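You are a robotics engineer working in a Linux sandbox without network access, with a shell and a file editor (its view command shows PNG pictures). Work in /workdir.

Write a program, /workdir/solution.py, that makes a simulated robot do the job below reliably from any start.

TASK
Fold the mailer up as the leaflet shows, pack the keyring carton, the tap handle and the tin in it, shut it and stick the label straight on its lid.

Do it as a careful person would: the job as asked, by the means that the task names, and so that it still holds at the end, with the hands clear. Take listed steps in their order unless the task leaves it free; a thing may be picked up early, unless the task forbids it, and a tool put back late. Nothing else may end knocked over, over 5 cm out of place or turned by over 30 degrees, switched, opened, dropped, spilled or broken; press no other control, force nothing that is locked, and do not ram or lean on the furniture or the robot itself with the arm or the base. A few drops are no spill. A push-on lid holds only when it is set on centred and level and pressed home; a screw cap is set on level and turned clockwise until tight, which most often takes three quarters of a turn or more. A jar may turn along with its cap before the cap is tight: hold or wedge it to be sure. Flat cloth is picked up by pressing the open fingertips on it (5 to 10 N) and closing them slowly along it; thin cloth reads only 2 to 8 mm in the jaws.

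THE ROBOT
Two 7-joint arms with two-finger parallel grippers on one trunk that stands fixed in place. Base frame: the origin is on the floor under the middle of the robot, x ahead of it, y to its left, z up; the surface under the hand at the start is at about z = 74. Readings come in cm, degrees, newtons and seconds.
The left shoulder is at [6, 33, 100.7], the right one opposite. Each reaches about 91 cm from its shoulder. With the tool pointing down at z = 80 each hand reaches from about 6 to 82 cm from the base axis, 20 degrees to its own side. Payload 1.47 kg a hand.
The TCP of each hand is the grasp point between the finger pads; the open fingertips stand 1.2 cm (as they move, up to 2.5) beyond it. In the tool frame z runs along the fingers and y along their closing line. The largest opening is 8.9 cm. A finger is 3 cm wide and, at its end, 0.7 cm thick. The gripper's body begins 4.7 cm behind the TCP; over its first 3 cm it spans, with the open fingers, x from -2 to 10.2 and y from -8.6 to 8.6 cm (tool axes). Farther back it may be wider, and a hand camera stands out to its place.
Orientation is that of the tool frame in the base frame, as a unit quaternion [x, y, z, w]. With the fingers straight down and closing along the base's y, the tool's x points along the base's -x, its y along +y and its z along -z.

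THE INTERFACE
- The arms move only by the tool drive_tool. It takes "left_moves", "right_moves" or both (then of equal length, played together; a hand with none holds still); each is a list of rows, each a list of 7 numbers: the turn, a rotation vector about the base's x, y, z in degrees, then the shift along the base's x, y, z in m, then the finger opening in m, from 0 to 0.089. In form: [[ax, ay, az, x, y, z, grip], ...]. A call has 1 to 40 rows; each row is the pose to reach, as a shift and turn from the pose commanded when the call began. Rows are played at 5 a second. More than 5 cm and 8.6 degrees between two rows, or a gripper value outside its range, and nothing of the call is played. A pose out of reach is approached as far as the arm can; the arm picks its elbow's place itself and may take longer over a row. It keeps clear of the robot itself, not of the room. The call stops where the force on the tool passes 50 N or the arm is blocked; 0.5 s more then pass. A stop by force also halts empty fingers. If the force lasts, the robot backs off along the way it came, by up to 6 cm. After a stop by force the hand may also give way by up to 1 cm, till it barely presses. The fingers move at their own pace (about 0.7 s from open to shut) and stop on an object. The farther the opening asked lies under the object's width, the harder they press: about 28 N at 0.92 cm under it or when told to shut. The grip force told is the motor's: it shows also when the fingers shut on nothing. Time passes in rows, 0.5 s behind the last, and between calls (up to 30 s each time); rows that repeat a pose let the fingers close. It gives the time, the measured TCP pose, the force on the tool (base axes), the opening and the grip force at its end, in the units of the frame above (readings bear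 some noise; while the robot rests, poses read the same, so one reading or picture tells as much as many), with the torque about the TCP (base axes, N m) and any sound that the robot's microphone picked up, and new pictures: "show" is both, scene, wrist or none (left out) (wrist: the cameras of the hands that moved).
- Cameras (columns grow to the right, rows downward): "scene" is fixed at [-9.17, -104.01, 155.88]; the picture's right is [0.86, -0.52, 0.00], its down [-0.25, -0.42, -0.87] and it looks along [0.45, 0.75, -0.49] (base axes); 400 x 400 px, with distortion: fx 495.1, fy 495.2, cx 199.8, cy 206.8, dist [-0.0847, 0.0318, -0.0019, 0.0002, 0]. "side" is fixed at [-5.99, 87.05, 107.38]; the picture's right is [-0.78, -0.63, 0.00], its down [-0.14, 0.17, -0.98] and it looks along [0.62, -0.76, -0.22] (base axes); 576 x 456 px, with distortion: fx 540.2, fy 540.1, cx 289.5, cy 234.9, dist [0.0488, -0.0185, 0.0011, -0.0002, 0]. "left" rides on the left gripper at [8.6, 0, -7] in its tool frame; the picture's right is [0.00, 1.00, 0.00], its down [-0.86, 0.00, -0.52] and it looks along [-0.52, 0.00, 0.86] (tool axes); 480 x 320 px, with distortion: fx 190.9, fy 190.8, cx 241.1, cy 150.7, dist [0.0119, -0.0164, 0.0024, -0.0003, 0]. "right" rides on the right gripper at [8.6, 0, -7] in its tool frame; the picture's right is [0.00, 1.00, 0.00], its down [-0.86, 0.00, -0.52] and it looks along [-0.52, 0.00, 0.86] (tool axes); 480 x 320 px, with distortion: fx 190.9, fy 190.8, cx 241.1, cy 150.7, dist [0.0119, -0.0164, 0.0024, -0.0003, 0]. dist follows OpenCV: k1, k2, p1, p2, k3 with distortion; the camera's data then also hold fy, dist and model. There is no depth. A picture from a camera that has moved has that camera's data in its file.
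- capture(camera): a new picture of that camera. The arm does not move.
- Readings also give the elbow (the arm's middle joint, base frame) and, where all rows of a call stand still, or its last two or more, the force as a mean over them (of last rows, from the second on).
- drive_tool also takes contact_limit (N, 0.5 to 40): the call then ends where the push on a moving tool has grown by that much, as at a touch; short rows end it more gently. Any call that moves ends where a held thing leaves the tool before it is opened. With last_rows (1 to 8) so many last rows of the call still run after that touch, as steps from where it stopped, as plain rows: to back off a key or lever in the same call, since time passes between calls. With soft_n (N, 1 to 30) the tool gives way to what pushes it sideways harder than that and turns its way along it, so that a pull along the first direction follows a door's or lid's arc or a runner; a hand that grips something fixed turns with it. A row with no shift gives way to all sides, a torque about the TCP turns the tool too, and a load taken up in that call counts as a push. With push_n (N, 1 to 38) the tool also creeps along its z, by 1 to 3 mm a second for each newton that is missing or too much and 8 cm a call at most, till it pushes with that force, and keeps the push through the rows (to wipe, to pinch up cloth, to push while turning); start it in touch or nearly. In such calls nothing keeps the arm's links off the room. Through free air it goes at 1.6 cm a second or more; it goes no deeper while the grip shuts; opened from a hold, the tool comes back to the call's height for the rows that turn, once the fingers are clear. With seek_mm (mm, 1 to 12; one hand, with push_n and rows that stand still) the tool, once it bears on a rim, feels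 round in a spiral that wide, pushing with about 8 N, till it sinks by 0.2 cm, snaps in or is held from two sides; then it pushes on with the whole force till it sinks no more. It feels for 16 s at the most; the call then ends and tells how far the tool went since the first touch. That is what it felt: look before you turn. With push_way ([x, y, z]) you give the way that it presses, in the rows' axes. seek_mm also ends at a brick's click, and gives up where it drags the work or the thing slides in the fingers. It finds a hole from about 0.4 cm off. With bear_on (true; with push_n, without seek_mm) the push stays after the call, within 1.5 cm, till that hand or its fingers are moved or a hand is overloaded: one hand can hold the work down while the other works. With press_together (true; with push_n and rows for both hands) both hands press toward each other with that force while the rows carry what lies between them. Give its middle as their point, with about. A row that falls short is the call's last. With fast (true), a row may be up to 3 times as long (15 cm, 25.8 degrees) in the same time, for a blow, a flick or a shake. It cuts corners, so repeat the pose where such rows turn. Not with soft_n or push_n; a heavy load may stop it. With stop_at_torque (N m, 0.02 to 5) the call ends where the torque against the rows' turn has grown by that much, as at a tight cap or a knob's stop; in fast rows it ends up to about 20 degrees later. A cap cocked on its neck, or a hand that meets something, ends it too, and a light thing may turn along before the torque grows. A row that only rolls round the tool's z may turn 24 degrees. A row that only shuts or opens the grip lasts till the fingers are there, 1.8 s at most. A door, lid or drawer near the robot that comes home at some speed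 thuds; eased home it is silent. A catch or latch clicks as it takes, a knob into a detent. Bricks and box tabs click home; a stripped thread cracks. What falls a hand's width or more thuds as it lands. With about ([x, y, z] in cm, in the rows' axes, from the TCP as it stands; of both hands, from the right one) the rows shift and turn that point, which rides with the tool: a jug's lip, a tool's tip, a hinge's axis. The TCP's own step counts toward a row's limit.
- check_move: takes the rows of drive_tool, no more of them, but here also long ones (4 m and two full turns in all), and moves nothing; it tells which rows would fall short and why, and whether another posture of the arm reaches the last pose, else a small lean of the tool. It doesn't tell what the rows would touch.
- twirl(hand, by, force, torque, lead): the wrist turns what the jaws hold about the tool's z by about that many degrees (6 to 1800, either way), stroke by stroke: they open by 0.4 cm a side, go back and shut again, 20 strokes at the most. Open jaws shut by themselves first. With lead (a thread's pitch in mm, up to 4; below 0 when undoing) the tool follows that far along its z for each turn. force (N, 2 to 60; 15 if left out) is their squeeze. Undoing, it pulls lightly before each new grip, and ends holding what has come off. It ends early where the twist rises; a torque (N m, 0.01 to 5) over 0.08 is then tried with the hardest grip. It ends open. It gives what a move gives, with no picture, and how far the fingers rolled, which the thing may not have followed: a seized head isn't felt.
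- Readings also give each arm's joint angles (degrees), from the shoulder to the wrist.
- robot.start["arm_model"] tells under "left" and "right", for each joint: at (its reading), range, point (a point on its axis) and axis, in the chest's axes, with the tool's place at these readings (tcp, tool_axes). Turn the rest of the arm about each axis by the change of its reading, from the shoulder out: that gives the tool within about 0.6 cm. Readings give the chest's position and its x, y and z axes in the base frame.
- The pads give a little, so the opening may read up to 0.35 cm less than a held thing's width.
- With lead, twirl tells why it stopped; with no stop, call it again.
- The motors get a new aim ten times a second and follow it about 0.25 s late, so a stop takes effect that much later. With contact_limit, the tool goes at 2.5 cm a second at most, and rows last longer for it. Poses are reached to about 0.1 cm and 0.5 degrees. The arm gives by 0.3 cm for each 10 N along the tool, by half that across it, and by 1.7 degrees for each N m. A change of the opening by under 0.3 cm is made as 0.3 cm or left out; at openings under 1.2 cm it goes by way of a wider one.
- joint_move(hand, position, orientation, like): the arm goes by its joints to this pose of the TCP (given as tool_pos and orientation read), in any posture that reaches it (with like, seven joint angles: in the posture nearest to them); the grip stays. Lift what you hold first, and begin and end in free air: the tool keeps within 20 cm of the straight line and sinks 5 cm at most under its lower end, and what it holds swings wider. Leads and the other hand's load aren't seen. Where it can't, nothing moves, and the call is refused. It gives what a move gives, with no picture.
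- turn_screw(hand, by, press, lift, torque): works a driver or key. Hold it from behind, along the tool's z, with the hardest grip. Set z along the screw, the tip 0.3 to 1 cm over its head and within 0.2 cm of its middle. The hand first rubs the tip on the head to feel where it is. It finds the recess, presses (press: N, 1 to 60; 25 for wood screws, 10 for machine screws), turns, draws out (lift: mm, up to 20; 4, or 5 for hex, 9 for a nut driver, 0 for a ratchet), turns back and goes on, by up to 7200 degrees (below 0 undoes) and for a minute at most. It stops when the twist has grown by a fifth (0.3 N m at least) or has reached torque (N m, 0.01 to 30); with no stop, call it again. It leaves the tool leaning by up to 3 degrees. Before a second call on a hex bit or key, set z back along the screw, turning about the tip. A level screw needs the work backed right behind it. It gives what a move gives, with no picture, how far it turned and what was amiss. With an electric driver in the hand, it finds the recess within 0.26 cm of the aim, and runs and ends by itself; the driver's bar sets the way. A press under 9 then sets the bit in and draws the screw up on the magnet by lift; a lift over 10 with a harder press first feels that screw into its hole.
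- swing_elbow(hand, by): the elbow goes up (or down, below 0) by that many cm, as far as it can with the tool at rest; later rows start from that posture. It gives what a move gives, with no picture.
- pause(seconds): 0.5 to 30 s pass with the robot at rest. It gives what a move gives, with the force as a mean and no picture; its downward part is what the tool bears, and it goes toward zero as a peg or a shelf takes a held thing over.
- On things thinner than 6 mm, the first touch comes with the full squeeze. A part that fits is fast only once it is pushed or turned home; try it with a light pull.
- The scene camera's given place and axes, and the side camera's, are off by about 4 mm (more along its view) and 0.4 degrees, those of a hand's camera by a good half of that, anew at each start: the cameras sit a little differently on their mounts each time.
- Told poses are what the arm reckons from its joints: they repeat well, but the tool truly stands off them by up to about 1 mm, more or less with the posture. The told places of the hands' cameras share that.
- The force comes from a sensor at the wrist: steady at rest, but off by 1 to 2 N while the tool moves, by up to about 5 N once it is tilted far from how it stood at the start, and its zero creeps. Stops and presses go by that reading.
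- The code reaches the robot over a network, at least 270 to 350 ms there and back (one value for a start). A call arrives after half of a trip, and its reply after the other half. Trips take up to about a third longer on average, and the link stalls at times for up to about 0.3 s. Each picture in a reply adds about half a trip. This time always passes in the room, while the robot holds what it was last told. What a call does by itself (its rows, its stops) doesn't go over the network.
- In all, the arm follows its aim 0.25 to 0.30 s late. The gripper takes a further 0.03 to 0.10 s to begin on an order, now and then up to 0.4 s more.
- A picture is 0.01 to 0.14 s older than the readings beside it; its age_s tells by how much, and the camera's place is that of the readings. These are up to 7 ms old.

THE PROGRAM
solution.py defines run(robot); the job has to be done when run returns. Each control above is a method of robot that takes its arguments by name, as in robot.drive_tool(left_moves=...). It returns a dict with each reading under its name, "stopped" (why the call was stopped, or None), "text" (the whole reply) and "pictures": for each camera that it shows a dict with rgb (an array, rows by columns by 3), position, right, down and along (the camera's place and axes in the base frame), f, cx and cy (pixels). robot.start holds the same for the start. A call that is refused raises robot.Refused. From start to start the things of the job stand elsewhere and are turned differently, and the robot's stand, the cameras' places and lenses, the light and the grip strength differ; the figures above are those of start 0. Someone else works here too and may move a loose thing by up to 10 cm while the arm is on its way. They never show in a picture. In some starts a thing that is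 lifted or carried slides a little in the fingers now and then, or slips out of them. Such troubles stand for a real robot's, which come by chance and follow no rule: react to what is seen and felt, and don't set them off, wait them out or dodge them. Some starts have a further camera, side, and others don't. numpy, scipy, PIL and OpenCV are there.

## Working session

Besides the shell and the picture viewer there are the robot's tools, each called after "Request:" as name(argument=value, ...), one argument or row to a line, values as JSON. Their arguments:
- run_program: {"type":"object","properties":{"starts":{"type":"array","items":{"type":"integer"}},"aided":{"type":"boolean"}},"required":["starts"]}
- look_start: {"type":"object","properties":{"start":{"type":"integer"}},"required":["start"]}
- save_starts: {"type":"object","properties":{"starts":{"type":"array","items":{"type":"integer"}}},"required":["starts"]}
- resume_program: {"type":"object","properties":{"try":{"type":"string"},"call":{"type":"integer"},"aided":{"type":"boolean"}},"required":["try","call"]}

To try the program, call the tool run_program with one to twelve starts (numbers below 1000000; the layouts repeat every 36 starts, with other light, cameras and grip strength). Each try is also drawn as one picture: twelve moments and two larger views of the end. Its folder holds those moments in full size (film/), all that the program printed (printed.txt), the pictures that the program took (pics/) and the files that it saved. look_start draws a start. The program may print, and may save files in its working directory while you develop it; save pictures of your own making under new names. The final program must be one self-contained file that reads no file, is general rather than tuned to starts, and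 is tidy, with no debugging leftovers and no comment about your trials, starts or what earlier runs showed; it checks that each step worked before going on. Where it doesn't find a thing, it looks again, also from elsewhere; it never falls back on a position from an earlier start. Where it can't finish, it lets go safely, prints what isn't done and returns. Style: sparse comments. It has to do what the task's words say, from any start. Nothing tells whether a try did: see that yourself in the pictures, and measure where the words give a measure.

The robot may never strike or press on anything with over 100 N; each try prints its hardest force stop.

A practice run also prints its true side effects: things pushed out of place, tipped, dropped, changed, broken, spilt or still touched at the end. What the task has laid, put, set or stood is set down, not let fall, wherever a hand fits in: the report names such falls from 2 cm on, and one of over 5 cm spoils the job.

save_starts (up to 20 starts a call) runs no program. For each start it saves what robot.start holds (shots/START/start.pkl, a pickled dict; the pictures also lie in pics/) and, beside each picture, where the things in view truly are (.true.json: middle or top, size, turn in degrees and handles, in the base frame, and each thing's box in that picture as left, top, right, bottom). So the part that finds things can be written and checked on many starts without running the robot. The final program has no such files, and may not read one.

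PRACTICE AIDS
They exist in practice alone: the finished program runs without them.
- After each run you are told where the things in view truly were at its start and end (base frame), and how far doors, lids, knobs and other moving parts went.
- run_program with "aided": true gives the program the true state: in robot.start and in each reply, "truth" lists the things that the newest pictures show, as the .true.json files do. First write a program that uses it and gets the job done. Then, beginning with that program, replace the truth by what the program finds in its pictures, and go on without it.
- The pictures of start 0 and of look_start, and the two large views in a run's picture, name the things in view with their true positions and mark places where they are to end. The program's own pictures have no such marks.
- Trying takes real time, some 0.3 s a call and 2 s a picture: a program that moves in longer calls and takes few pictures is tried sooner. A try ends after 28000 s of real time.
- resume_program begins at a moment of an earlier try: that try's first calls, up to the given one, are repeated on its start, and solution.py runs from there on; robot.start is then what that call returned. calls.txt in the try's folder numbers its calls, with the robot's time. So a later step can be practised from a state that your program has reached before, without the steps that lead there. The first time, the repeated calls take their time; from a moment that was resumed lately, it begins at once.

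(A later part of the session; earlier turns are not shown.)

```bash
cd /workdir; cat > summ.py <<'E'
import json,glob,sys
def things(s):
    out={}
    for f in sorted(glob.glob(f'shots/{s}/pics/*.true.json')):
        for t in json.load(open(f))['things']:
            out.setdefault(t['name'],t)
    return out
if __name__=='__main__':
    for n,t in things(sys.argv[1]).items():
        t=dict(t); t.pop('box',None); print(t)
E
python3 summ.py 0; python3 -c "
import json
d=json.load(open('shots/0/pics/000_scene.true.json'))
print({k:v for k,v in d.items() if k!='things'})
from summ import *
import pickle
for s in range(36):
    T=things(s)
    d=pickle.load(open(f'shots/{s}/start.pkl','rb'))
    print(s, list(d['pictures']), d['left_tool_pos'], d['right_tool_pos'], d['chest position'])
    for n,t in T.items():
        if 'size' in t: print('    ',n,t.get('centre',t.get('top')),t['size'],t['yaw'])
"; python3 -c "import cv2,scipy,numpy;print(cv2.__version__,scipy.__version__,numpy.__version__)"; python3 -c "import mujoco"; python3 -c "import matplotlib"; which gcc g++
```

```text
{'name': 'mailer', 'centre': [41.9, -0.4, 74.1], 'size': [18.6, 10.3, 0.3], 'yaw': -100.0, 'tilt': 0, 'foot_top_z': [74.0, 74.3]}
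{'name': 'keyring carton', 'centre': [64.9, 17.5, 74.8], 'size': [8.5, 5.0, 1.7], 'yaw': 1.0, 'tilt': 0, 'foot_top_z': [74.0, 75.7]}
{'name': 'mailer inside', 'top': [42.3, -0.4, 74.3], 'size': [14.2, 7.6], 'yaw': -100.0}
{'name': 'tap handle', 'centre': [52.5, 32.3, 74.9], 'size': [12.9, 2.9, 1.8], 'yaw': 118.0, 'tilt': 0, 'foot_top_z': [74.0, 75.8]}
{'name': 'tin', 'centre': [35.6, 27.1, 74.9], 'size': [5.4, 5.4, 1.8], 'yaw': 21.0, 'tilt': 0, 'foot_top_z': [74.0, 75.8]}
{'name': 'label', 'centre': [54.5, -34.6, 81.6], 'size': [8.9, 4.4, 0.0], 'yaw': -61.0, 'tilt': 0, 'foot_top_z': [81.5, 81.6]}
{'name': 'mailer right outer wall', 'centre': [39.7, -12.9, 74.1], 'moves': 'turns', 'axis': [-0.99, 0.17, 0.0], 'pivot': [40.3, -9.6, 74.1], 'now': -0.0, 'shut_open': [90.0, 0.0]}
{'name': 'mailer left inner wall', 'centre': [45.3, 19.5, 74.1], 'handles': [[45.8, 22.0, 74.1]], 'moves': 'turns', 'axis': [0.99, -0.17, 0.0], 'pivot': [44.8, 16.2, 74.1], 'now': -0.0, 'shut_open': [90.0, 0.0]}
{'name': 'mailer right front ear', 'centre': [31.7, -10.0, 74.1], 'handles': [[31.7, -11.7, 74.1]], 'moves': 'turns', 'axis': [-0.99, 0.17, 0.0], 'pivot': [31.8, -7.7, 74.1], 'now': -0.0, 'shut_open': [90.0, 0.0]}
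{'name': 'mailer right wall top', 'centre': [39.0, -16.6, 74.1], 'moves': 'turns', 'axis': [-0.99, 0.17, 0.0], 'pivot': [39.1, -16.3, 74.1], 'now': -0.0, 'shut_open': [90.0, 0.0]}
{'name': 'mailer right inner wall', 'centre': [38.4, -20.2, 74.1], 'handles': [[38.0, -22.8, 74.1]], 'moves': 'turns', 'axis': [-0.99, 0.17, 0.0], 'pivot': [39.0, -16.9, 74.1], 'now': -0.0, 'shut_open': [90.0, 0.0]}
{'name': 'mailer left wall top', 'centre': [44.7, 15.9, 74.1], 'moves': 'turns', 'axis': [0.99, -0.17, 0.0], 'pivot': [44.6, 15.5, 74.1], 'now': -0.0, 'shut_open': [90.0, 0.0]}
{'name': 'mailer right back ear', 'centre': [48.2, -12.9, 74.1], 'handles': [[47.6, -14.5, 74.1]], 'moves': 'turns', 'axis': [-0.99, 0.17, 0.0], 'pivot': [48.8, -10.7, 74.1], 'now': 0.0, 'shut_open': [90.0, 0.0]}
{'name': 'mailer front wall', 'centre': [33.5, 1.1, 74.1], 'moves': 'turns', 'axis': [0.17, 0.99, 0.0], 'pivot': [36.8, 0.5, 74.1], 'now': 0.0, 'shut_open': [90.0, 0.0]}
{'name': 'mailer back wall', 'centre': [50.3, -1.8, 74.1], 'moves': 'turns', 'axis': [-0.17, -0.99, 0.0], 'pivot': [46.9, -1.3, 74.1], 'now': -0.0, 'shut_open': [90.0, 0.0]}
{'name': 'mailer left outer wall', 'centre': [44.1, 12.2, 74.1], 'moves': 'turns', 'axis': [0.99, -0.17, 0.0], 'pivot': [43.5, 8.8, 74.1], 'now': -0.0, 'shut_open': [90.0, 0.0]}
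{'time_s': 0.0}
0 ['scene', 'right', 'left', 'side'] [40.94, 29.07, 105.55] [37.94, -9.51, 106.68] [-0.02, -0.0, 100.7]
     mailer [41.9, -0.4, 74.1] [18.6, 10.3, 0.3] -100.0
     keyring carton [64.9, 17.5, 74.8] [8.5, 5.0, 1.7] 1.0
     mailer inside [42.3, -0.4, 74.3] [14.2, 7.6] -100.0
     tap handle [52.5, 32.3, 74.9] [12.9, 2.9, 1.8] 118.0
     tin [35.6, 27.1, 74.9] [5.4, 5.4, 1.8] 21.0
     label [54.5, -34.6, 81.6] [8.9, 4.4, 0.0] -61.0
1 ['scene', 'right', 'left', 'side'] [39.32, 24.41, 104.75] [44.14, -13.93, 103.36] [0.01, 0.0, 100.7]
     mailer [46.5, -10.5, 74.1] [18.6, 10.3, 0.3] -90.0
     keyring carton [53.1, 44.8, 74.8] [8.5, 5.0, 1.7] -97.0
     mailer inside [46.9, -10.5, 74.3] [14.2, 7.6] -90.0
     tap handle [60.2, 21.6, 74.9] [12.9, 2.9, 1.8] -161.0
     tin [42.0, 24.7, 74.9] [5.4, 5.4, 1.8] -23.0
     label [62.3, -32.5, 81.6] [8.9, 4.4, 0.0] -116.0
2 ['scene', 'right', 'left', 'side'] [42.69, 38.36, 101.92] [46.27, -1.37, 107.66] [0.01, -0.02, 100.71]
     mailer [40.0, 12.0, 74.1] [18.6, 10.3, 0.3] -119.0
     keyring carton [64.0, 29.5, 74.8] [8.5, 5.0, 1.7] -45.0
     mailer inside [40.4, 11.8, 74.3] [14.2, 7.6] -119.0
     tap handle [33.8, 48.0, 74.9] [12.9, 2.9, 1.8] -89.0
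     tin [57.4, 48.0, 74.9] [5.4, 5.4, 1.8] -148.0
     label [50.1, -28.0, 81.6] [8.9, 4.4, 0.0] -70.0
3 ['scene', 'right', 'left', 'side'] [49.81, 39.81, 107.22] [46.02, -4.3, 101.97] [-0.01, 0.02, 100.71]
     mailer [57.7, 13.0, 74.1] [18.6, 10.3, 0.3] -64.0
     keyring carton [60.6, 46.0, 74.8] [8.5, 5.0, 1.7] 128.0
     mailer inside [58.0, 13.2, 74.3] [14.2, 7.6] -64.0
     tap handle [77.8, 49.0, 74.9] [12.9, 2.9, 1.8] -71.0
     tin [83.6, 36.9, 74.9] [5.4, 5.4, 1.8] -82.0
     label [74.5, -15.8, 81.6] [8.9, 4.4, 0.0] -63.0
4 ['scene', 'right', 'left', 'side'] [43.22, 28.44, 102.43] [38.83, -5.05, 108.54] [0.01, -0.0, 100.7]
     mailer [51.0, -1.1, 74.1] [18.6, 10.3, 0.3] -79.0
     keyring carton [61.1, 38.3, 74.8] [8.5, 5.0, 1.7] 94.0
     mailer inside [51.4, -1.0, 74.3] [14.2, 7.6] -79.0
     tap handle [48.4, 38.0, 74.9] [12.9, 2.9, 1.8] -110.0
     tin [35.4, 27.7, 74.9] [5.4, 5.4, 1.8] 90.0
     label [54.0, -37.0, 81.6] [8.9, 4.4, 0.0] -78.0
5 ['scene', 'right', 'left', 'side'] [40.48, 34.74, 103.14] [53.13, -1.43, 100.91] [-0.0, 0.0, 100.69]
     mailer [53.9, 9.0, 74.1] [18.6, 10.3, 0.3] -95.0
     keyring carton [45.1, 40.4, 74.8] [8.5, 5.0, 1.7] -98.0
     mailer inside [54.3, 9.0, 74.3] [14.2, 7.6] -95.0
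     tap handle [36.4, 26.4, 74.9] [12.9, 2.9, 1.8] -68.0
     tin [56.5, 41.8, 74.9] [5.4, 5.4, 1.8] 4.0
     label [60.4, -17.9, 81.6] [8.9, 4.4, 0.0] -102.0
     label feeder [66.4, -19.2, 77.7] [12.0, 11.8, 7.5] -102.0
6 ['scene', 'right', 'left', 'side'] [41.52, 20.45, 108.54] [42.04, -19.29, 108.35] [-0.0, 0.01, 100.7]
     mailer [55.8, -6.6, 74.1] [18.6, 10.3, 0.3] -59.0
     keyring carton [67.0, 23.9, 74.8] [8.5, 5.0, 1.7] 77.0
     mailer inside [56.2, -6.3, 74.3] [14.2, 7.6] -59.0
     tap handle [55.5, 22.9, 74.9] [12.9, 2.9, 1.8] 61.0
     tin [81.8, 26.1, 74.9] [5.4, 5.4, 1.8] 96.0
     label [71.0, -33.9, 81.6] [8.9, 4.4, 0.0] -89.0
7 ['scene', 'right', 'left', 'side'] [42.12, 19.13, 102.45] [42.48, -18.39, 106.33] [-0.01, -0.01, 100.71]
     mailer [53.5, -7.3, 74.1] [18.6, 10.3, 0.3] -83.0
     keyring carton [70.0, 27.2, 74.8] [8.5, 5.0, 1.7] -178.0
     mailer inside [53.9, -7.3, 74.3] [14.2, 7.6] -83.0
     tap handle [60.5, 17.7, 74.9] [12.9, 2.9, 1.8] 100.0
     tin [52.2, 26.8, 74.9] [5.4, 5.4, 1.8] -50.0
     label [48.7, -45.7, 81.6] [8.9, 4.4, 0.0] -60.0
8 ['scene', 'right', 'left', 'side'] [36.66, 28.24, 107.7] [44.81, -11.5, 101.46] [0.02, -0.01, 100.7]
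     mailer [52.8, 5.1, 74.1] [18.6, 10.3, 0.3] -121.0
     keyring carton [45.3, 33.2, 74.8] [8.5, 5.0, 1.7] 26.0
     mailer inside [53.2, 4.9, 74.3] [14.2, 7.6] -121.0
     tap handle [35.3, 21.1, 74.9] [12.9, 2.9, 1.8] 70.0
     tin [55.1, 40.8, 74.9] [5.4, 5.4, 1.8] -163.0
     label [63.2, -29.9, 81.6] [8.9, 4.4, 0.0] -125.0
9 ['scene', 'right', 'left', 'side'] [55.7, 32.41, 100.61] [48.67, -10.36, 100.33] [0.0, -0.0, 100.7]
     mailer [68.9, 0.5, 74.1] [18.6, 10.3, 0.3] 110.0
     keyring carton [74.9, 39.1, 74.8] [8.5, 5.0, 1.7] -81.0
     mailer inside [68.5, 0.4, 74.3] [14.2, 7.6] 110.0
     tap handle [55.7, 21.9, 74.9] [12.9, 2.9, 1.8] 49.0
     tin [55.7, 34.2, 74.9] [5.4, 5.4, 1.8] 52.0
     label [60.6, -31.8, 81.6] [8.9, 4.4, 0.0] -76.0
10 ['scene', 'right', 'left', 'side'] [38.67, 36.82, 105.26] [50.23, -0.44, 102.22] [-0.0, 0.0, 100.71]
     mailer [40.2, 6.9, 74.1] [18.6, 10.3, 0.3] -119.0
     keyring carton [59.7, 43.7, 74.8] [8.5, 5.0, 1.7] 33.0
     mailer inside [40.5, 6.7, 74.3] [14.2, 7.6] -119.0
     tap handle [65.8, 30.8, 74.9] [12.9, 2.9, 1.8] -15.0
     tin [34.0, 43.7, 74.9] [5.4, 5.4, 1.8] 114.0
     label [51.2, -27.4, 81.6] [8.9, 4.4, 0.0] -65.0
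11 ['scene', 'right', 'left', 'side'] [44.48, 46.08, 106.83] [38.94, -4.12, 106.75] [0.02, 0.02, 100.69]
     mailer [41.1, 7.0, 74.1] [18.6, 10.3, 0.3] -99.0
     keyring carton [61.5, 28.3, 74.8] [8.5, 5.0, 1.7] -3.0
     mailer inside [41.5, 6.9, 74.3] [14.2, 7.6] -99.0
     tap handle [46.3, 40.0, 74.9] [12.9, 2.9, 1.8] 150.0
     tin [46.9, 51.6, 74.9] [5.4, 5.4, 1.8] 59.0
     label [51.4, -24.9, 81.6] [8.9, 4.4, 0.0] -122.0
12 ['scene', 'right', 'left', 'side'] [53.67, 31.42, 97.75] [45.21, -9.88, 99.2] [-0.01, 0.0, 100.7]
     mailer [49.4, -3.7, 74.1] [18.6, 10.3, 0.3] -103.0
     keyring carton [63.5, 31.7, 74.8] [8.5, 5.0, 1.7] 89.0
     mailer inside [49.8, -3.8, 74.3] [14.2, 7.6] -103.0
     tap handle [31.6, 21.3, 74.9] [12.9, 2.9, 1.8] -103.0
     tin [49.2, 30.5, 74.9] [5.4, 5.4, 1.8] -37.0
     label [44.8, -36.4, 81.6] [8.9, 4.4, 0.0] -104.0
13 ['scene', 'right', 'left', 'side'] [47.99, 62.98, 98.4] [40.85, -21.8, 102.92] [0.0, -0.02, 100.72]
     mailer [51.9, -17.2, 74.1] [18.6, 10.3, 0.3] -89.0
     keyring carton [78.0, 8.1, 74.8] [8.5, 5.0, 1.7] 130.0
     mailer inside [52.3, -17.2, 74.3] [14.2, 7.6] -89.0
     tap handle [62.8, 6.7, 74.9] [12.9, 2.9, 1.8] -32.0
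     tin [71.9, 27.9, 74.9] [5.4, 5.4, 1.8] -97.0
     label [65.7, -47.6, 81.6] [8.9, 4.4, 0.0] -94.0
14 ['scene', 'right', 'left', 'side'] [46.66, 18.01, 97.84] [41.22, -20.95, 107.43] [-0.01, 0.0, 100.68]
     mailer [60.3, -15.7, 74.1] [18.6, 10.3, 0.3] 41.0
     keyring carton [77.4, 22.9, 74.8] [8.5, 5.0, 1.7] 8.0
     mailer inside [60.0, -15.4, 74.3] [14.2, 7.6] 41.0
     tap handle [72.6, 10.0, 74.9] [12.9, 2.9, 1.8] -169.0
     tin [57.0, 21.7, 74.9] [5.4, 5.4, 1.8] -34.0
     label [56.0, -44.5, 81.6] [8.9, 4.4, 0.0] -90.0
15 ['scene', 'right', 'left', 'side'] [38.09, 26.29, 108.6] [37.47, -11.47, 108.13] [-0.02, -0.0, 100.7]
     mailer [47.0, 2.5, 74.1] [18.6, 10.3, 0.3] -91.0
     keyring carton [62.4, 24.8, 74.8] [8.5, 5.0, 1.7] -9.0
     mailer inside [47.4, 2.5, 74.3] [14.2, 7.6] -91.0
     tap handle [35.5, 32.9, 74.9] [12.9, 2.9, 1.8] -113.0
     tin [51.9, 33.7, 74.9] [5.4, 5.4, 1.8] 73.0
     label [41.0, -33.7, 81.6] [8.9, 4.4, 0.0] -58.0
     label feeder [46.2, -30.5, 77.7] [12.0, 11.8, 7.5] -58.0
16 ['scene', 'right', 'left', 'side'] [46.27, 26.72, 97.61] [44.43, -13.11, 105.16] [0.01, -0.0, 100.69]
     mailer [50.2, 0.1, 74.1] [18.6, 10.3, 0.3] -47.0
     keyring carton [73.6, 27.9, 74.8] [8.5, 5.0, 1.7] 82.0
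     mailer inside [50.5, 0.4, 74.3] [14.2, 7.6] -47.0
     tap handle [57.6, 43.0, 74.9] [12.9, 2.9, 1.8] -43.0
     tin [44.3, 34.0, 74.9] [5.4, 5.4, 1.8] 143.0
     label [40.6, -26.4, 81.6] [8.9, 4.4, 0.0] -106.0
     label feeder [46.5, -28.1, 77.7] [12.0, 11.8, 7.5] -106.0
17 ['scene', 'right', 'left', 'side'] [36.72, 36.47, 108.55] [46.32, -1.26, 98.54] [-0.01, -0.01, 100.7]
     mailer [59.8, 11.6, 74.1] [18.6, 10.3, 0.3] 130.0
     keyring carton [70.0, 35.8, 74.8] [8.5, 5.0, 1.7] 107.0
     mailer inside [59.5, 11.3, 74.3] [14.2, 7.6] 130.0
     tap handle [48.7, 38.3, 74.9] [12.9, 2.9, 1.8] -14.0
     tin [60.8, 41.9, 74.9] [5.4, 5.4, 1.8] -84.0
     label [45.9, -25.0, 81.6] [8.9, 4.4, 0.0] -58.0
     label feeder [51.0, -21.8, 77.7] [12.0, 11.8, 7.5] -58.0
18 ['scene', 'right', 'left', 'side'] [40.68, 33.93, 104.24] [46.26, 0.23, 103.7] [-0.0, 0.01, 100.69]
     mailer [43.9, 7.9, 74.1] [18.6, 10.3, 0.3] -75.0
     keyring carton [60.9, 45.2, 74.8] [8.5, 5.0, 1.7] -44.0
     mailer inside [44.3, 8.0, 74.3] [14.2, 7.6] -75.0
     tap handle [42.2, 46.8, 74.9] [12.9, 2.9, 1.8] -79.0
     tin [51.5, 33.9, 74.9] [5.4, 5.4, 1.8] -31.0
     label [56.8, -15.5, 81.6] [8.9, 4.4, 0.0] -106.0
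19 ['scene', 'right', 'left', 'side'] [40.14, 23.02, 107.76] [37.48, -11.34, 107.46] [-0.01, -0.02, 100.69]
     mailer [52.1, -5.1, 74.1] [18.6, 10.3, 0.3] -100.0
     keyring carton [70.3, 28.2, 74.8] [8.5, 5.0, 1.7] -60.0
     mailer inside [52.5, -5.2, 74.3] [14.2, 7.6] -100.0
     tap handle [52.6, 32.6, 74.9] [12.9, 2.9, 1.8] 124.0
     tin [45.9, 13.3, 74.9] [5.4, 5.4, 1.8] 172.0
     label [55.2, -44.4, 81.6] [8.9, 4.4, 0.0] -58.0
20 ['scene', 'right', 'left', 'side'] [40.78, 34.81, 108.49] [39.0, -3.31, 104.6] [-0.0, 0.01, 100.7]
     mailer [47.5, 9.2, 74.1] [18.6, 10.3, 0.3] -94.0
     keyring carton [61.8, 33.7, 74.8] [8.5, 5.0, 1.7] -31.0
     mailer inside [47.9, 9.2, 74.3] [14.2, 7.6] -94.0
     tap handle [41.3, 35.8, 74.9] [12.9, 2.9, 1.8] -96.0
     tin [63.2, 45.6, 74.9] [5.4, 5.4, 1.8] -70.0
     label [65.8, -17.7, 81.6] [8.9, 4.4, 0.0] -62.0
21 ['scene', 'right', 'left', 'side'] [42.21, 18.98, 102.82] [44.09, -13.98, 106.55] [0.01, -0.0, 100.71]
     mailer [61.1, 2.2, 74.1] [18.6, 10.3, 0.3] -165.0
     keyring carton [76.7, 32.1, 74.8] [8.5, 5.0, 1.7] 83.0
     mailer inside [61.2, 1.8, 74.3] [14.2, 7.6] -165.0
     tap handle [56.7, 27.3, 74.9] [12.9, 2.9, 1.8] -171.0
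     tin [53.8, 19.8, 74.9] [5.4, 5.4, 1.8] -113.0
     label [48.3, -34.8, 81.6] [8.9, 4.4, 0.0] -71.0
     label feeder [54.1, -32.8, 77.7] [12.0, 11.8, 7.5] -71.0
22 ['scene', 'right', 'left', 'side'] [44.91, 22.72, 108.2] [43.06, -16.91, 104.47] [0.0, -0.02, 100.69]
     mailer [50.2, -9.5, 74.1] [18.6, 10.3, 0.3] -102.0
     keyring carton [60.2, 35.3, 74.8] [8.5, 5.0, 1.7] 62.0
     mailer inside [50.6, -9.6, 74.3] [14.2, 7.6] -102.0
     tap handle [48.8, 19.8, 74.9] [12.9, 2.9, 1.8] 10.0
     tin [49.2, 36.9, 74.9] [5.4, 5.4, 1.8] -173.0
     label [52.7, -42.6, 81.6] [8.9, 4.4, 0.0] -83.0
23 ['scene', 'right', 'left', 'side'] [47.86, 39.84, 106.78] [45.12, -10.02, 98.38] [0.01, -0.01, 100.72]
     mailer [53.5, 5.5, 74.1] [18.6, 10.3, 0.3] -103.0
     keyring carton [59.4, 43.5, 74.8] [8.5, 5.0, 1.7] -118.0
     mailer inside [53.9, 5.4, 74.3] [14.2, 7.6] -103.0
     tap handle [47.6, 30.6, 74.9] [12.9, 2.9, 1.8] -88.0
     tin [70.9, 24.1, 74.9] [5.4, 5.4, 1.8] 142.0
     label [64.8, -23.7, 81.6] [8.9, 4.4, 0.0] -78.0
     label feeder [70.8, -22.4, 77.7] [12.0, 11.8, 7.5] -78.0
24 ['scene', 'right', 'left', 'side'] [41.19, 21.08, 108.57] [43.2, -16.65, 105.89] [0.01, 0.0, 100.7]
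     mailer [46.1, 0.5, 74.1] [18.6, 10.3, 0.3] -88.0
     keyring carton [74.3, 19.4, 74.8] [8.5, 5.0, 1.7] -31.0
     mailer inside [46.5, 0.5, 74.3] [14.2, 7.6] -88.0
     tap handle [49.0, 35.2, 74.9] [12.9, 2.9, 1.8] 17.0
     tin [56.3, 21.4, 74.9] [5.4, 5.4, 1.8] 36.0
     label [60.1, -34.8, 81.6] [8.9, 4.4, 0.0] -126.0
25 ['scene', 'right', 'left', 'side'] [43.13, 16.77, 105.36] [42.74, -17.91, 104.44] [0.0, -0.01, 100.71]
     mailer [54.2, -6.9, 74.1] [18.6, 10.3, 0.3] -83.0
     keyring carton [58.1, 32.5, 74.8] [8.5, 5.0, 1.7] 125.0
     mailer inside [54.6, -6.8, 74.3] [14.2, 7.6] -83.0
     tap handle [36.6, 16.6, 74.9] [12.9, 2.9, 1.8] 168.0
     tin [63.0, 15.9, 74.9] [5.4, 5.4, 1.8] -27.0
     label [43.0, -44.5, 81.6] [8.9, 4.4, 0.0] -59.0
     label feeder [48.3, -41.3, 77.7] [12.0, 11.8, 7.5] -59.0
26 ['scene', 'right', 'left', 'side'] [45.49, 45.61, 101.45] [50.99, -8.32, 102.52] [0.01, 0.01, 100.71]
     mailer [50.4, 8.2, 74.1] [18.6, 10.3, 0.3] -88.0
     keyring carton [59.2, 46.0, 74.8] [8.5, 5.0, 1.7] 84.0
     mailer inside [50.8, 8.2, 74.3] [14.2, 7.6] -88.0
     tap handle [46.1, 39.3, 74.9] [12.9, 2.9, 1.8] -48.0
     tin [67.8, 37.1, 74.9] [5.4, 5.4, 1.8] -59.0
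     label [59.9, -16.3, 81.6] [8.9, 4.4, 0.0] -77.0
     label feeder [65.9, -15.0, 77.7] [12.0, 11.8, 7.5] -77.0
27 ['scene', 'right', 'left', 'side'] [45.55, 38.19, 108.54] [38.73, -5.98, 107.0] [-0.01, 0.02, 100.71]
     mailer [54.0, 4.7, 74.1] [18.6, 10.3, 0.3] -108.0
     keyring carton [67.6, 44.2, 74.8] [8.5, 5.0, 1.7] 149.0
     mailer inside [54.4, 4.6, 74.3] [14.2, 7.6] -108.0
     tap handle [45.5, 28.0, 74.9] [12.9, 2.9, 1.8] 1.0
     tin [50.4, 43.6, 74.9] [5.4, 5.4, 1.8] -62.0
     label [60.9, -24.0, 81.6] [8.9, 4.4, 0.0] -83.0
28 ['scene', 'right', 'left', 'side'] [42.32, 18.69, 105.69] [44.78, -11.71, 103.94] [-0.01, -0.02, 100.7]
     mailer [59.1, -2.6, 74.1] [18.6, 10.3, 0.3] -117.0
     keyring carton [72.2, 29.1, 74.8] [8.5, 5.0, 1.7] 124.0
     mailer inside [59.5, -2.8, 74.3] [14.2, 7.6] -117.0
     tap handle [57.9, 24.9, 74.9] [12.9, 2.9, 1.8] -131.0
     tin [79.4, 15.1, 74.9] [5.4, 5.4, 1.8] -32.0
     label [66.1, -33.4, 81.6] [8.9, 4.4, 0.0] -118.0
29 ['scene', 'right', 'left', 'side'] [41.42, 20.63, 104.76] [48.34, -22.64, 99.16] [0.02, -0.0, 100.69]
     mailer [53.6, -10.1, 74.1] [18.6, 10.3, 0.3] -118.0
     keyring carton [68.6, 13.3, 74.8] [8.5, 5.0, 1.7] -54.0
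     mailer inside [54.0, -10.3, 74.3] [14.2, 7.6] -118.0
     tap handle [47.3, 17.8, 74.9] [12.9, 2.9, 1.8] -90.0
     tin [61.3, 31.6, 74.9] [5.4, 5.4, 1.8] 91.0
     label [54.4, -44.3, 81.6] [8.9, 4.4, 0.0] -59.0
     label feeder [59.7, -41.2, 77.7] [12.0, 11.8, 7.5] -59.0
30 ['scene', 'right', 'left', 'side'] [47.87, 23.6, 100.67] [43.72, -15.19, 98.91] [-0.01, 0.01, 100.69]
     mailer [54.5, -2.2, 74.1] [18.6, 10.3, 0.3] -116.0
     keyring carton [62.2, 35.0, 74.8] [8.5, 5.0, 1.7] 60.0
     mailer inside [54.8, -2.4, 74.3] [14.2, 7.6] -116.0
     tap handle [45.6, 30.2, 74.9] [12.9, 2.9, 1.8] -73.0
     tin [41.7, 16.9, 74.9] [5.4, 5.4, 1.8] 2.0
     label [66.9, -35.0, 81.6] [8.9, 4.4, 0.0] -97.0
31 ['scene', 'right', 'left', 'side'] [41.82, 19.88, 104.44] [39.75, -23.64, 107.99] [0.01, -0.01, 100.7]
     mailer [58.4, -9.6, 74.1] [18.6, 10.3, 0.3] -127.0
     keyring carton [55.4, 14.2, 74.8] [8.5, 5.0, 1.7] 160.0
     mailer inside [58.7, -9.8, 74.3] [14.2, 7.6] -127.0
     tap handle [43.5, 13.3, 74.9] [12.9, 2.9, 1.8] -98.0
     tin [60.5, 28.1, 74.9] [5.4, 5.4, 1.8] -92.0
     label [45.8, -46.8, 81.6] [8.9, 4.4, 0.0] -65.0
     label feeder [51.4, -44.2, 77.7] [12.0, 11.8, 7.5] -65.0
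32 ['scene', 'right', 'left', 'side'] [47.39, 39.72, 103.69] [51.89, -0.61, 100.93] [-0.0, 0.0, 100.72]
     mailer [50.2, 11.0, 74.1] [18.6, 10.3, 0.3] -129.0
     keyring carton [68.2, 42.8, 74.8] [8.5, 5.0, 1.7] -146.0
     mailer inside [50.5, 10.7, 74.3] [14.2, 7.6] -129.0
     tap handle [42.4, 39.0, 74.9] [12.9, 2.9, 1.8] -132.0
     tin [54.4, 45.1, 74.9] [5.4, 5.4, 1.8] -103.0
     label [53.6, -33.4, 81.6] [8.9, 4.4, 0.0] -87.0
33 ['scene', 'right', 'left', 'side'] [48.76, 43.91, 100.3] [45.91, -5.68, 100.37] [0.02, -0.0, 100.7]
     mailer [55.2, 9.1, 74.1] [18.6, 10.3, 0.3] -108.0
     keyring carton [44.5, 32.4, 74.8] [8.5, 5.0, 1.7] 10.0
     mailer inside [55.6, 9.0, 74.3] [14.2, 7.6] -108.0
     tap handle [76.6, 33.9, 74.9] [12.9, 2.9, 1.8] 133.0
     tin [57.1, 40.0, 74.9] [5.4, 5.4, 1.8] -171.0
     label [49.9, -34.2, 81.6] [8.9, 4.4, 0.0] -104.0
34 ['scene', 'right', 'left', 'side'] [36.64, 28.23, 108.5] [52.38, -2.53, 102.01] [0.01, -0.0, 100.69]
     mailer [47.6, 9.4, 74.1] [18.6, 10.3, 0.3] -116.0
     keyring carton [72.6, 41.0, 74.8] [8.5, 5.0, 1.7] -171.0
     mailer inside [48.0, 9.2, 74.3] [14.2, 7.6] -116.0
     tap handle [58.4, 44.9, 74.9] [12.9, 2.9, 1.8] -45.0
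     tin [44.3, 38.9, 74.9] [5.4, 5.4, 1.8] -38.0
     label [65.1, -20.4, 81.6] [8.9, 4.4, 0.0] -125.0
35 ['scene', 'right', 'left', 'side'] [43.95, 14.27, 104.02] [54.17, -31.2, 99.66] [0.01, 0.01, 100.69]
     mailer [56.0, -13.0, 74.1] [18.6, 10.3, 0.3] -102.0
     keyring carton [74.3, 12.3, 74.8] [8.5, 5.0, 1.7] -136.0
     mailer inside [56.4, -13.0, 74.3] [14.2, 7.6] -102.0
     tap handle [55.4, 22.1, 74.9] [12.9, 2.9, 1.8] -75.0
     tin [46.3, 15.3, 74.9] [5.4, 5.4, 1.8] 63.0
     label [71.9, -47.4, 81.6] [8.9, 4.4, 0.0] -51.0
     label feeder [76.6, -43.5, 77.7] [12.0, 11.8, 7.5] -51.0
4.12.0 1.16.1 2.3.5Traceback (most recent call last):
  File "<string>", line 1, in <module>
    import matplotlib
ModuleNotFoundError: No module named 'matplotlib'
which: no gcc in (/usr/local/sbin:/usr/local/bin:/usr/sbin:/usr/bin:/sbin:/bin)
which: no g++ in (/usr/local/sbin:/usr/local/bin:/usr/sbin:/usr/bin:/sbin:/bin)
```

```bash
cd /workdir; python3 -c "import mujoco; print(mujoco.__version__)"; python3 - <<'E'
from PIL import Image
for c in ['side','left','right','scene']:
    im=Image.open(f'shots/0/pics/000_{c}.png'); im=im.resize((im.width*3,im.height*3),Image.LANCZOS); im.save(f'/tmp/v_{c}.png')
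E
```

```text
3.10.0
```

View /tmp/v_side.png

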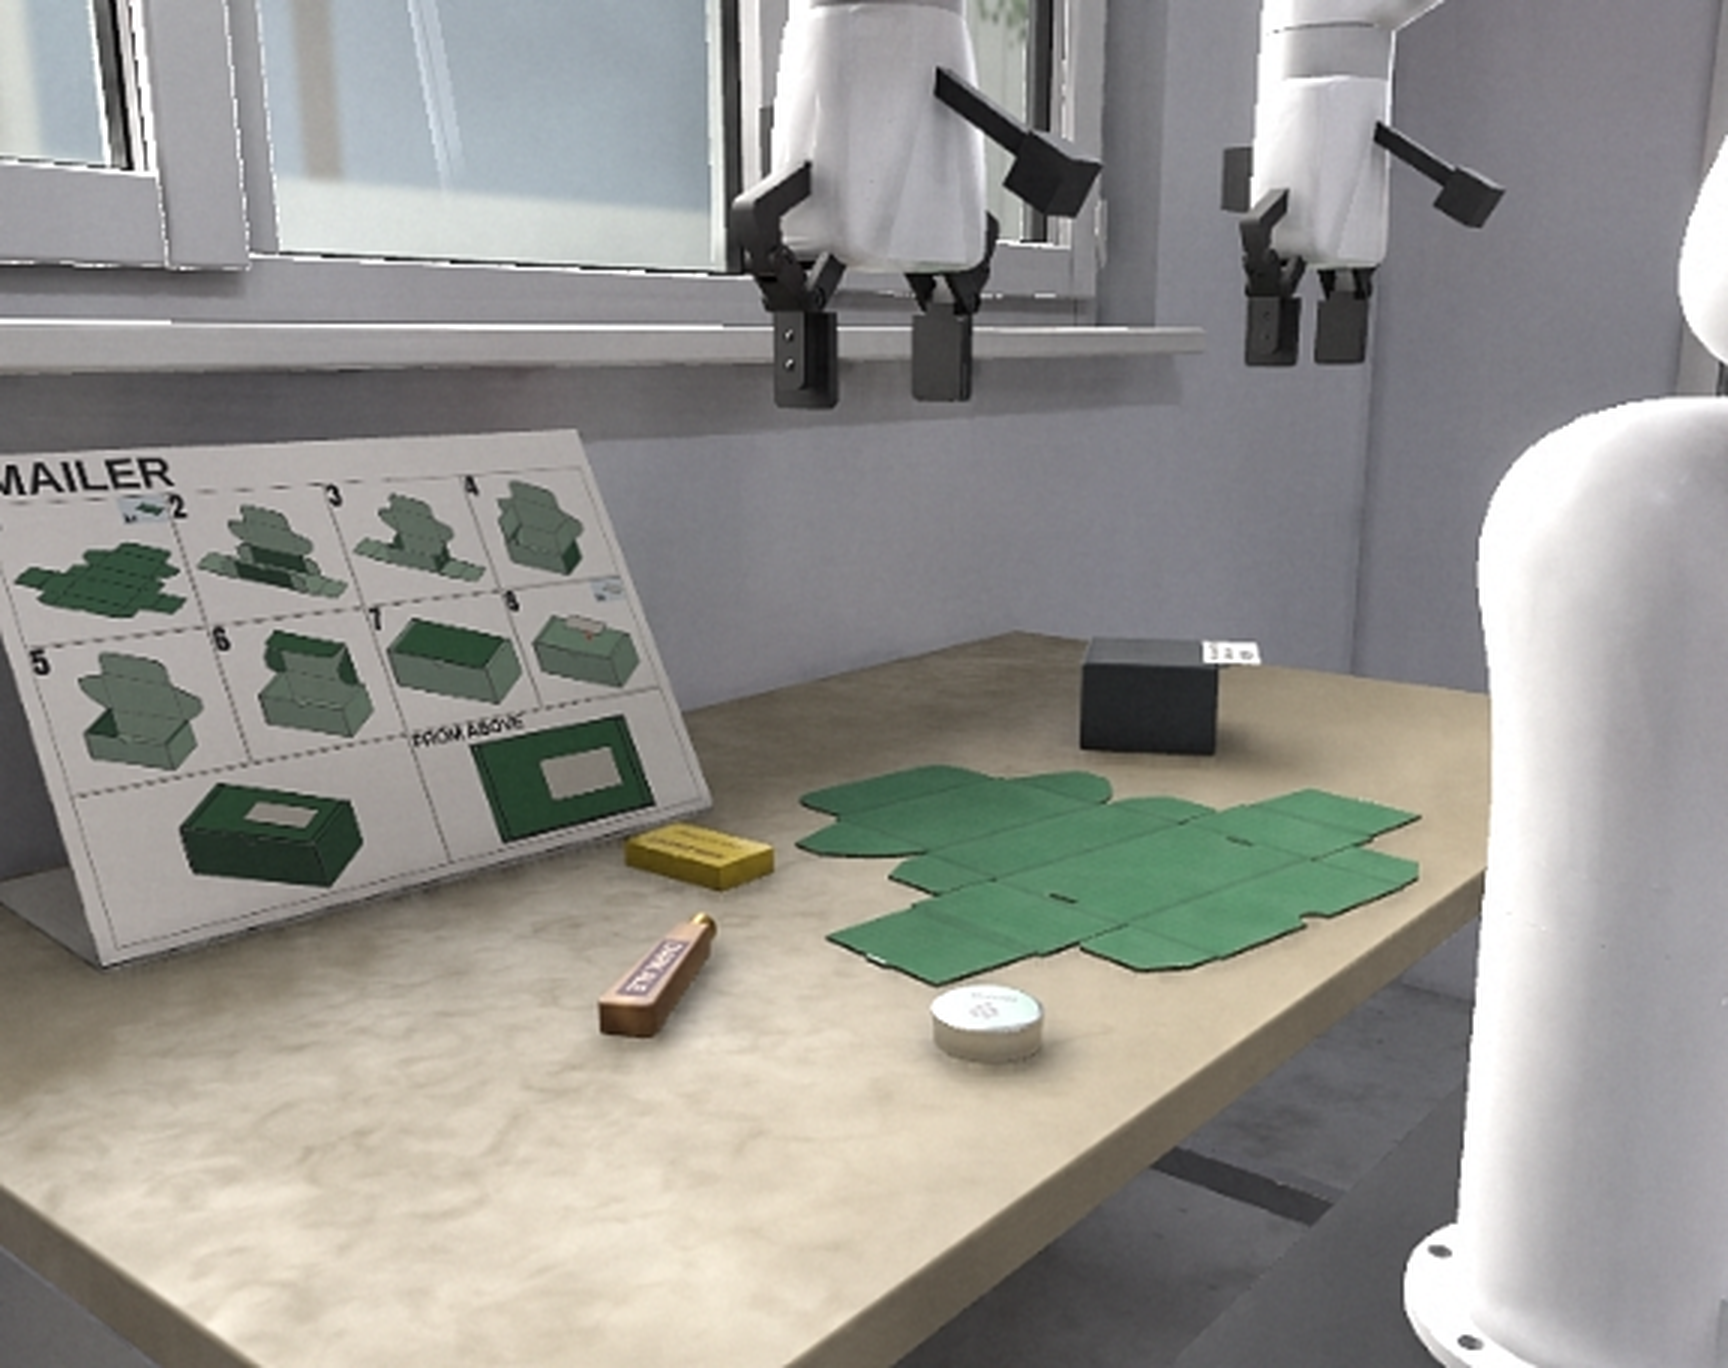

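View /tmp/v_right.png

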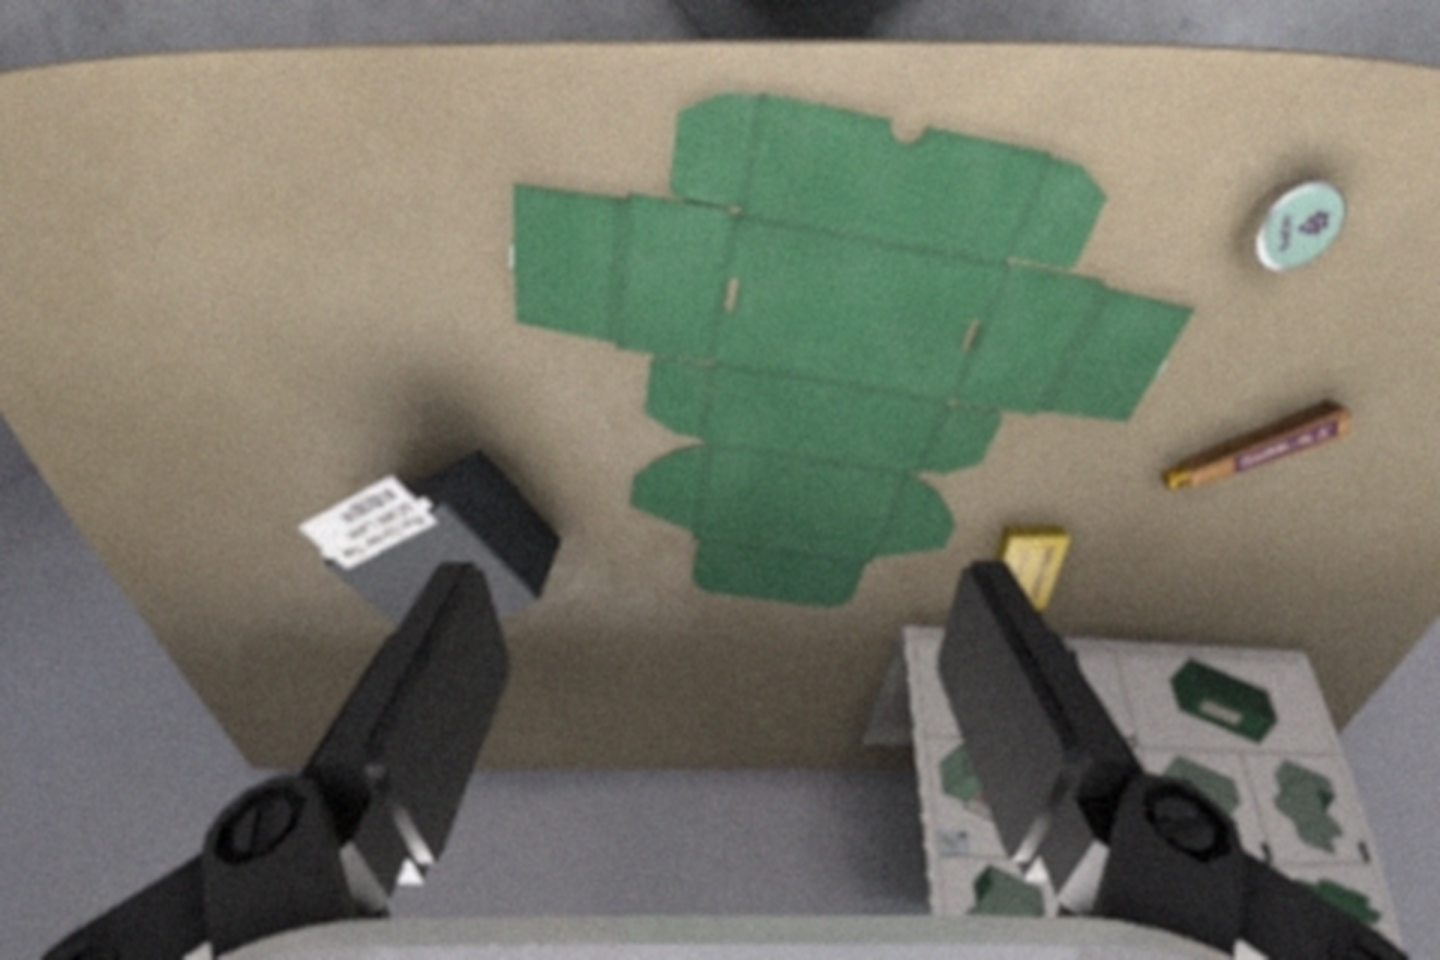

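```bash
cd /workdir; python3 - <<'E'
from PIL import Image
for c,(w,h),n in [('side',(576,456),3),('right',(480,320),4),('scene',(400,400),4),('left',(480,320),4)]:
  per=n*3 if c!='right' and c!='left' else 16
  for k in range(0,36,per):
    rows=(per+n-1)//n
    M=Image.new('RGB',(w*n,h*rows))
    for i in range(per):
        if k+i<36: M.paste(Image.open(f'shots/{k+i}/pics/000_{c}.png'),((i%n)*w,(i//n)*h))
    M.save(f'/tmp/m_{c}_{k}.png')
E
ls /tmp/m_*
```

```text
/tmp/m_left_0.png
/tmp/m_left_16.png
/tmp/m_left_32.png
/tmp/m_right_0.png
/tmp/m_right_16.png
/tmp/m_right_32.png
/tmp/m_scene_0.png
/tmp/m_scene_12.png
/tmp/m_scene_24.png
/tmp/m_side_0.png
/tmp/m_side_18.png
/tmp/m_side_27.png
/tmp/m_side_9.png
```

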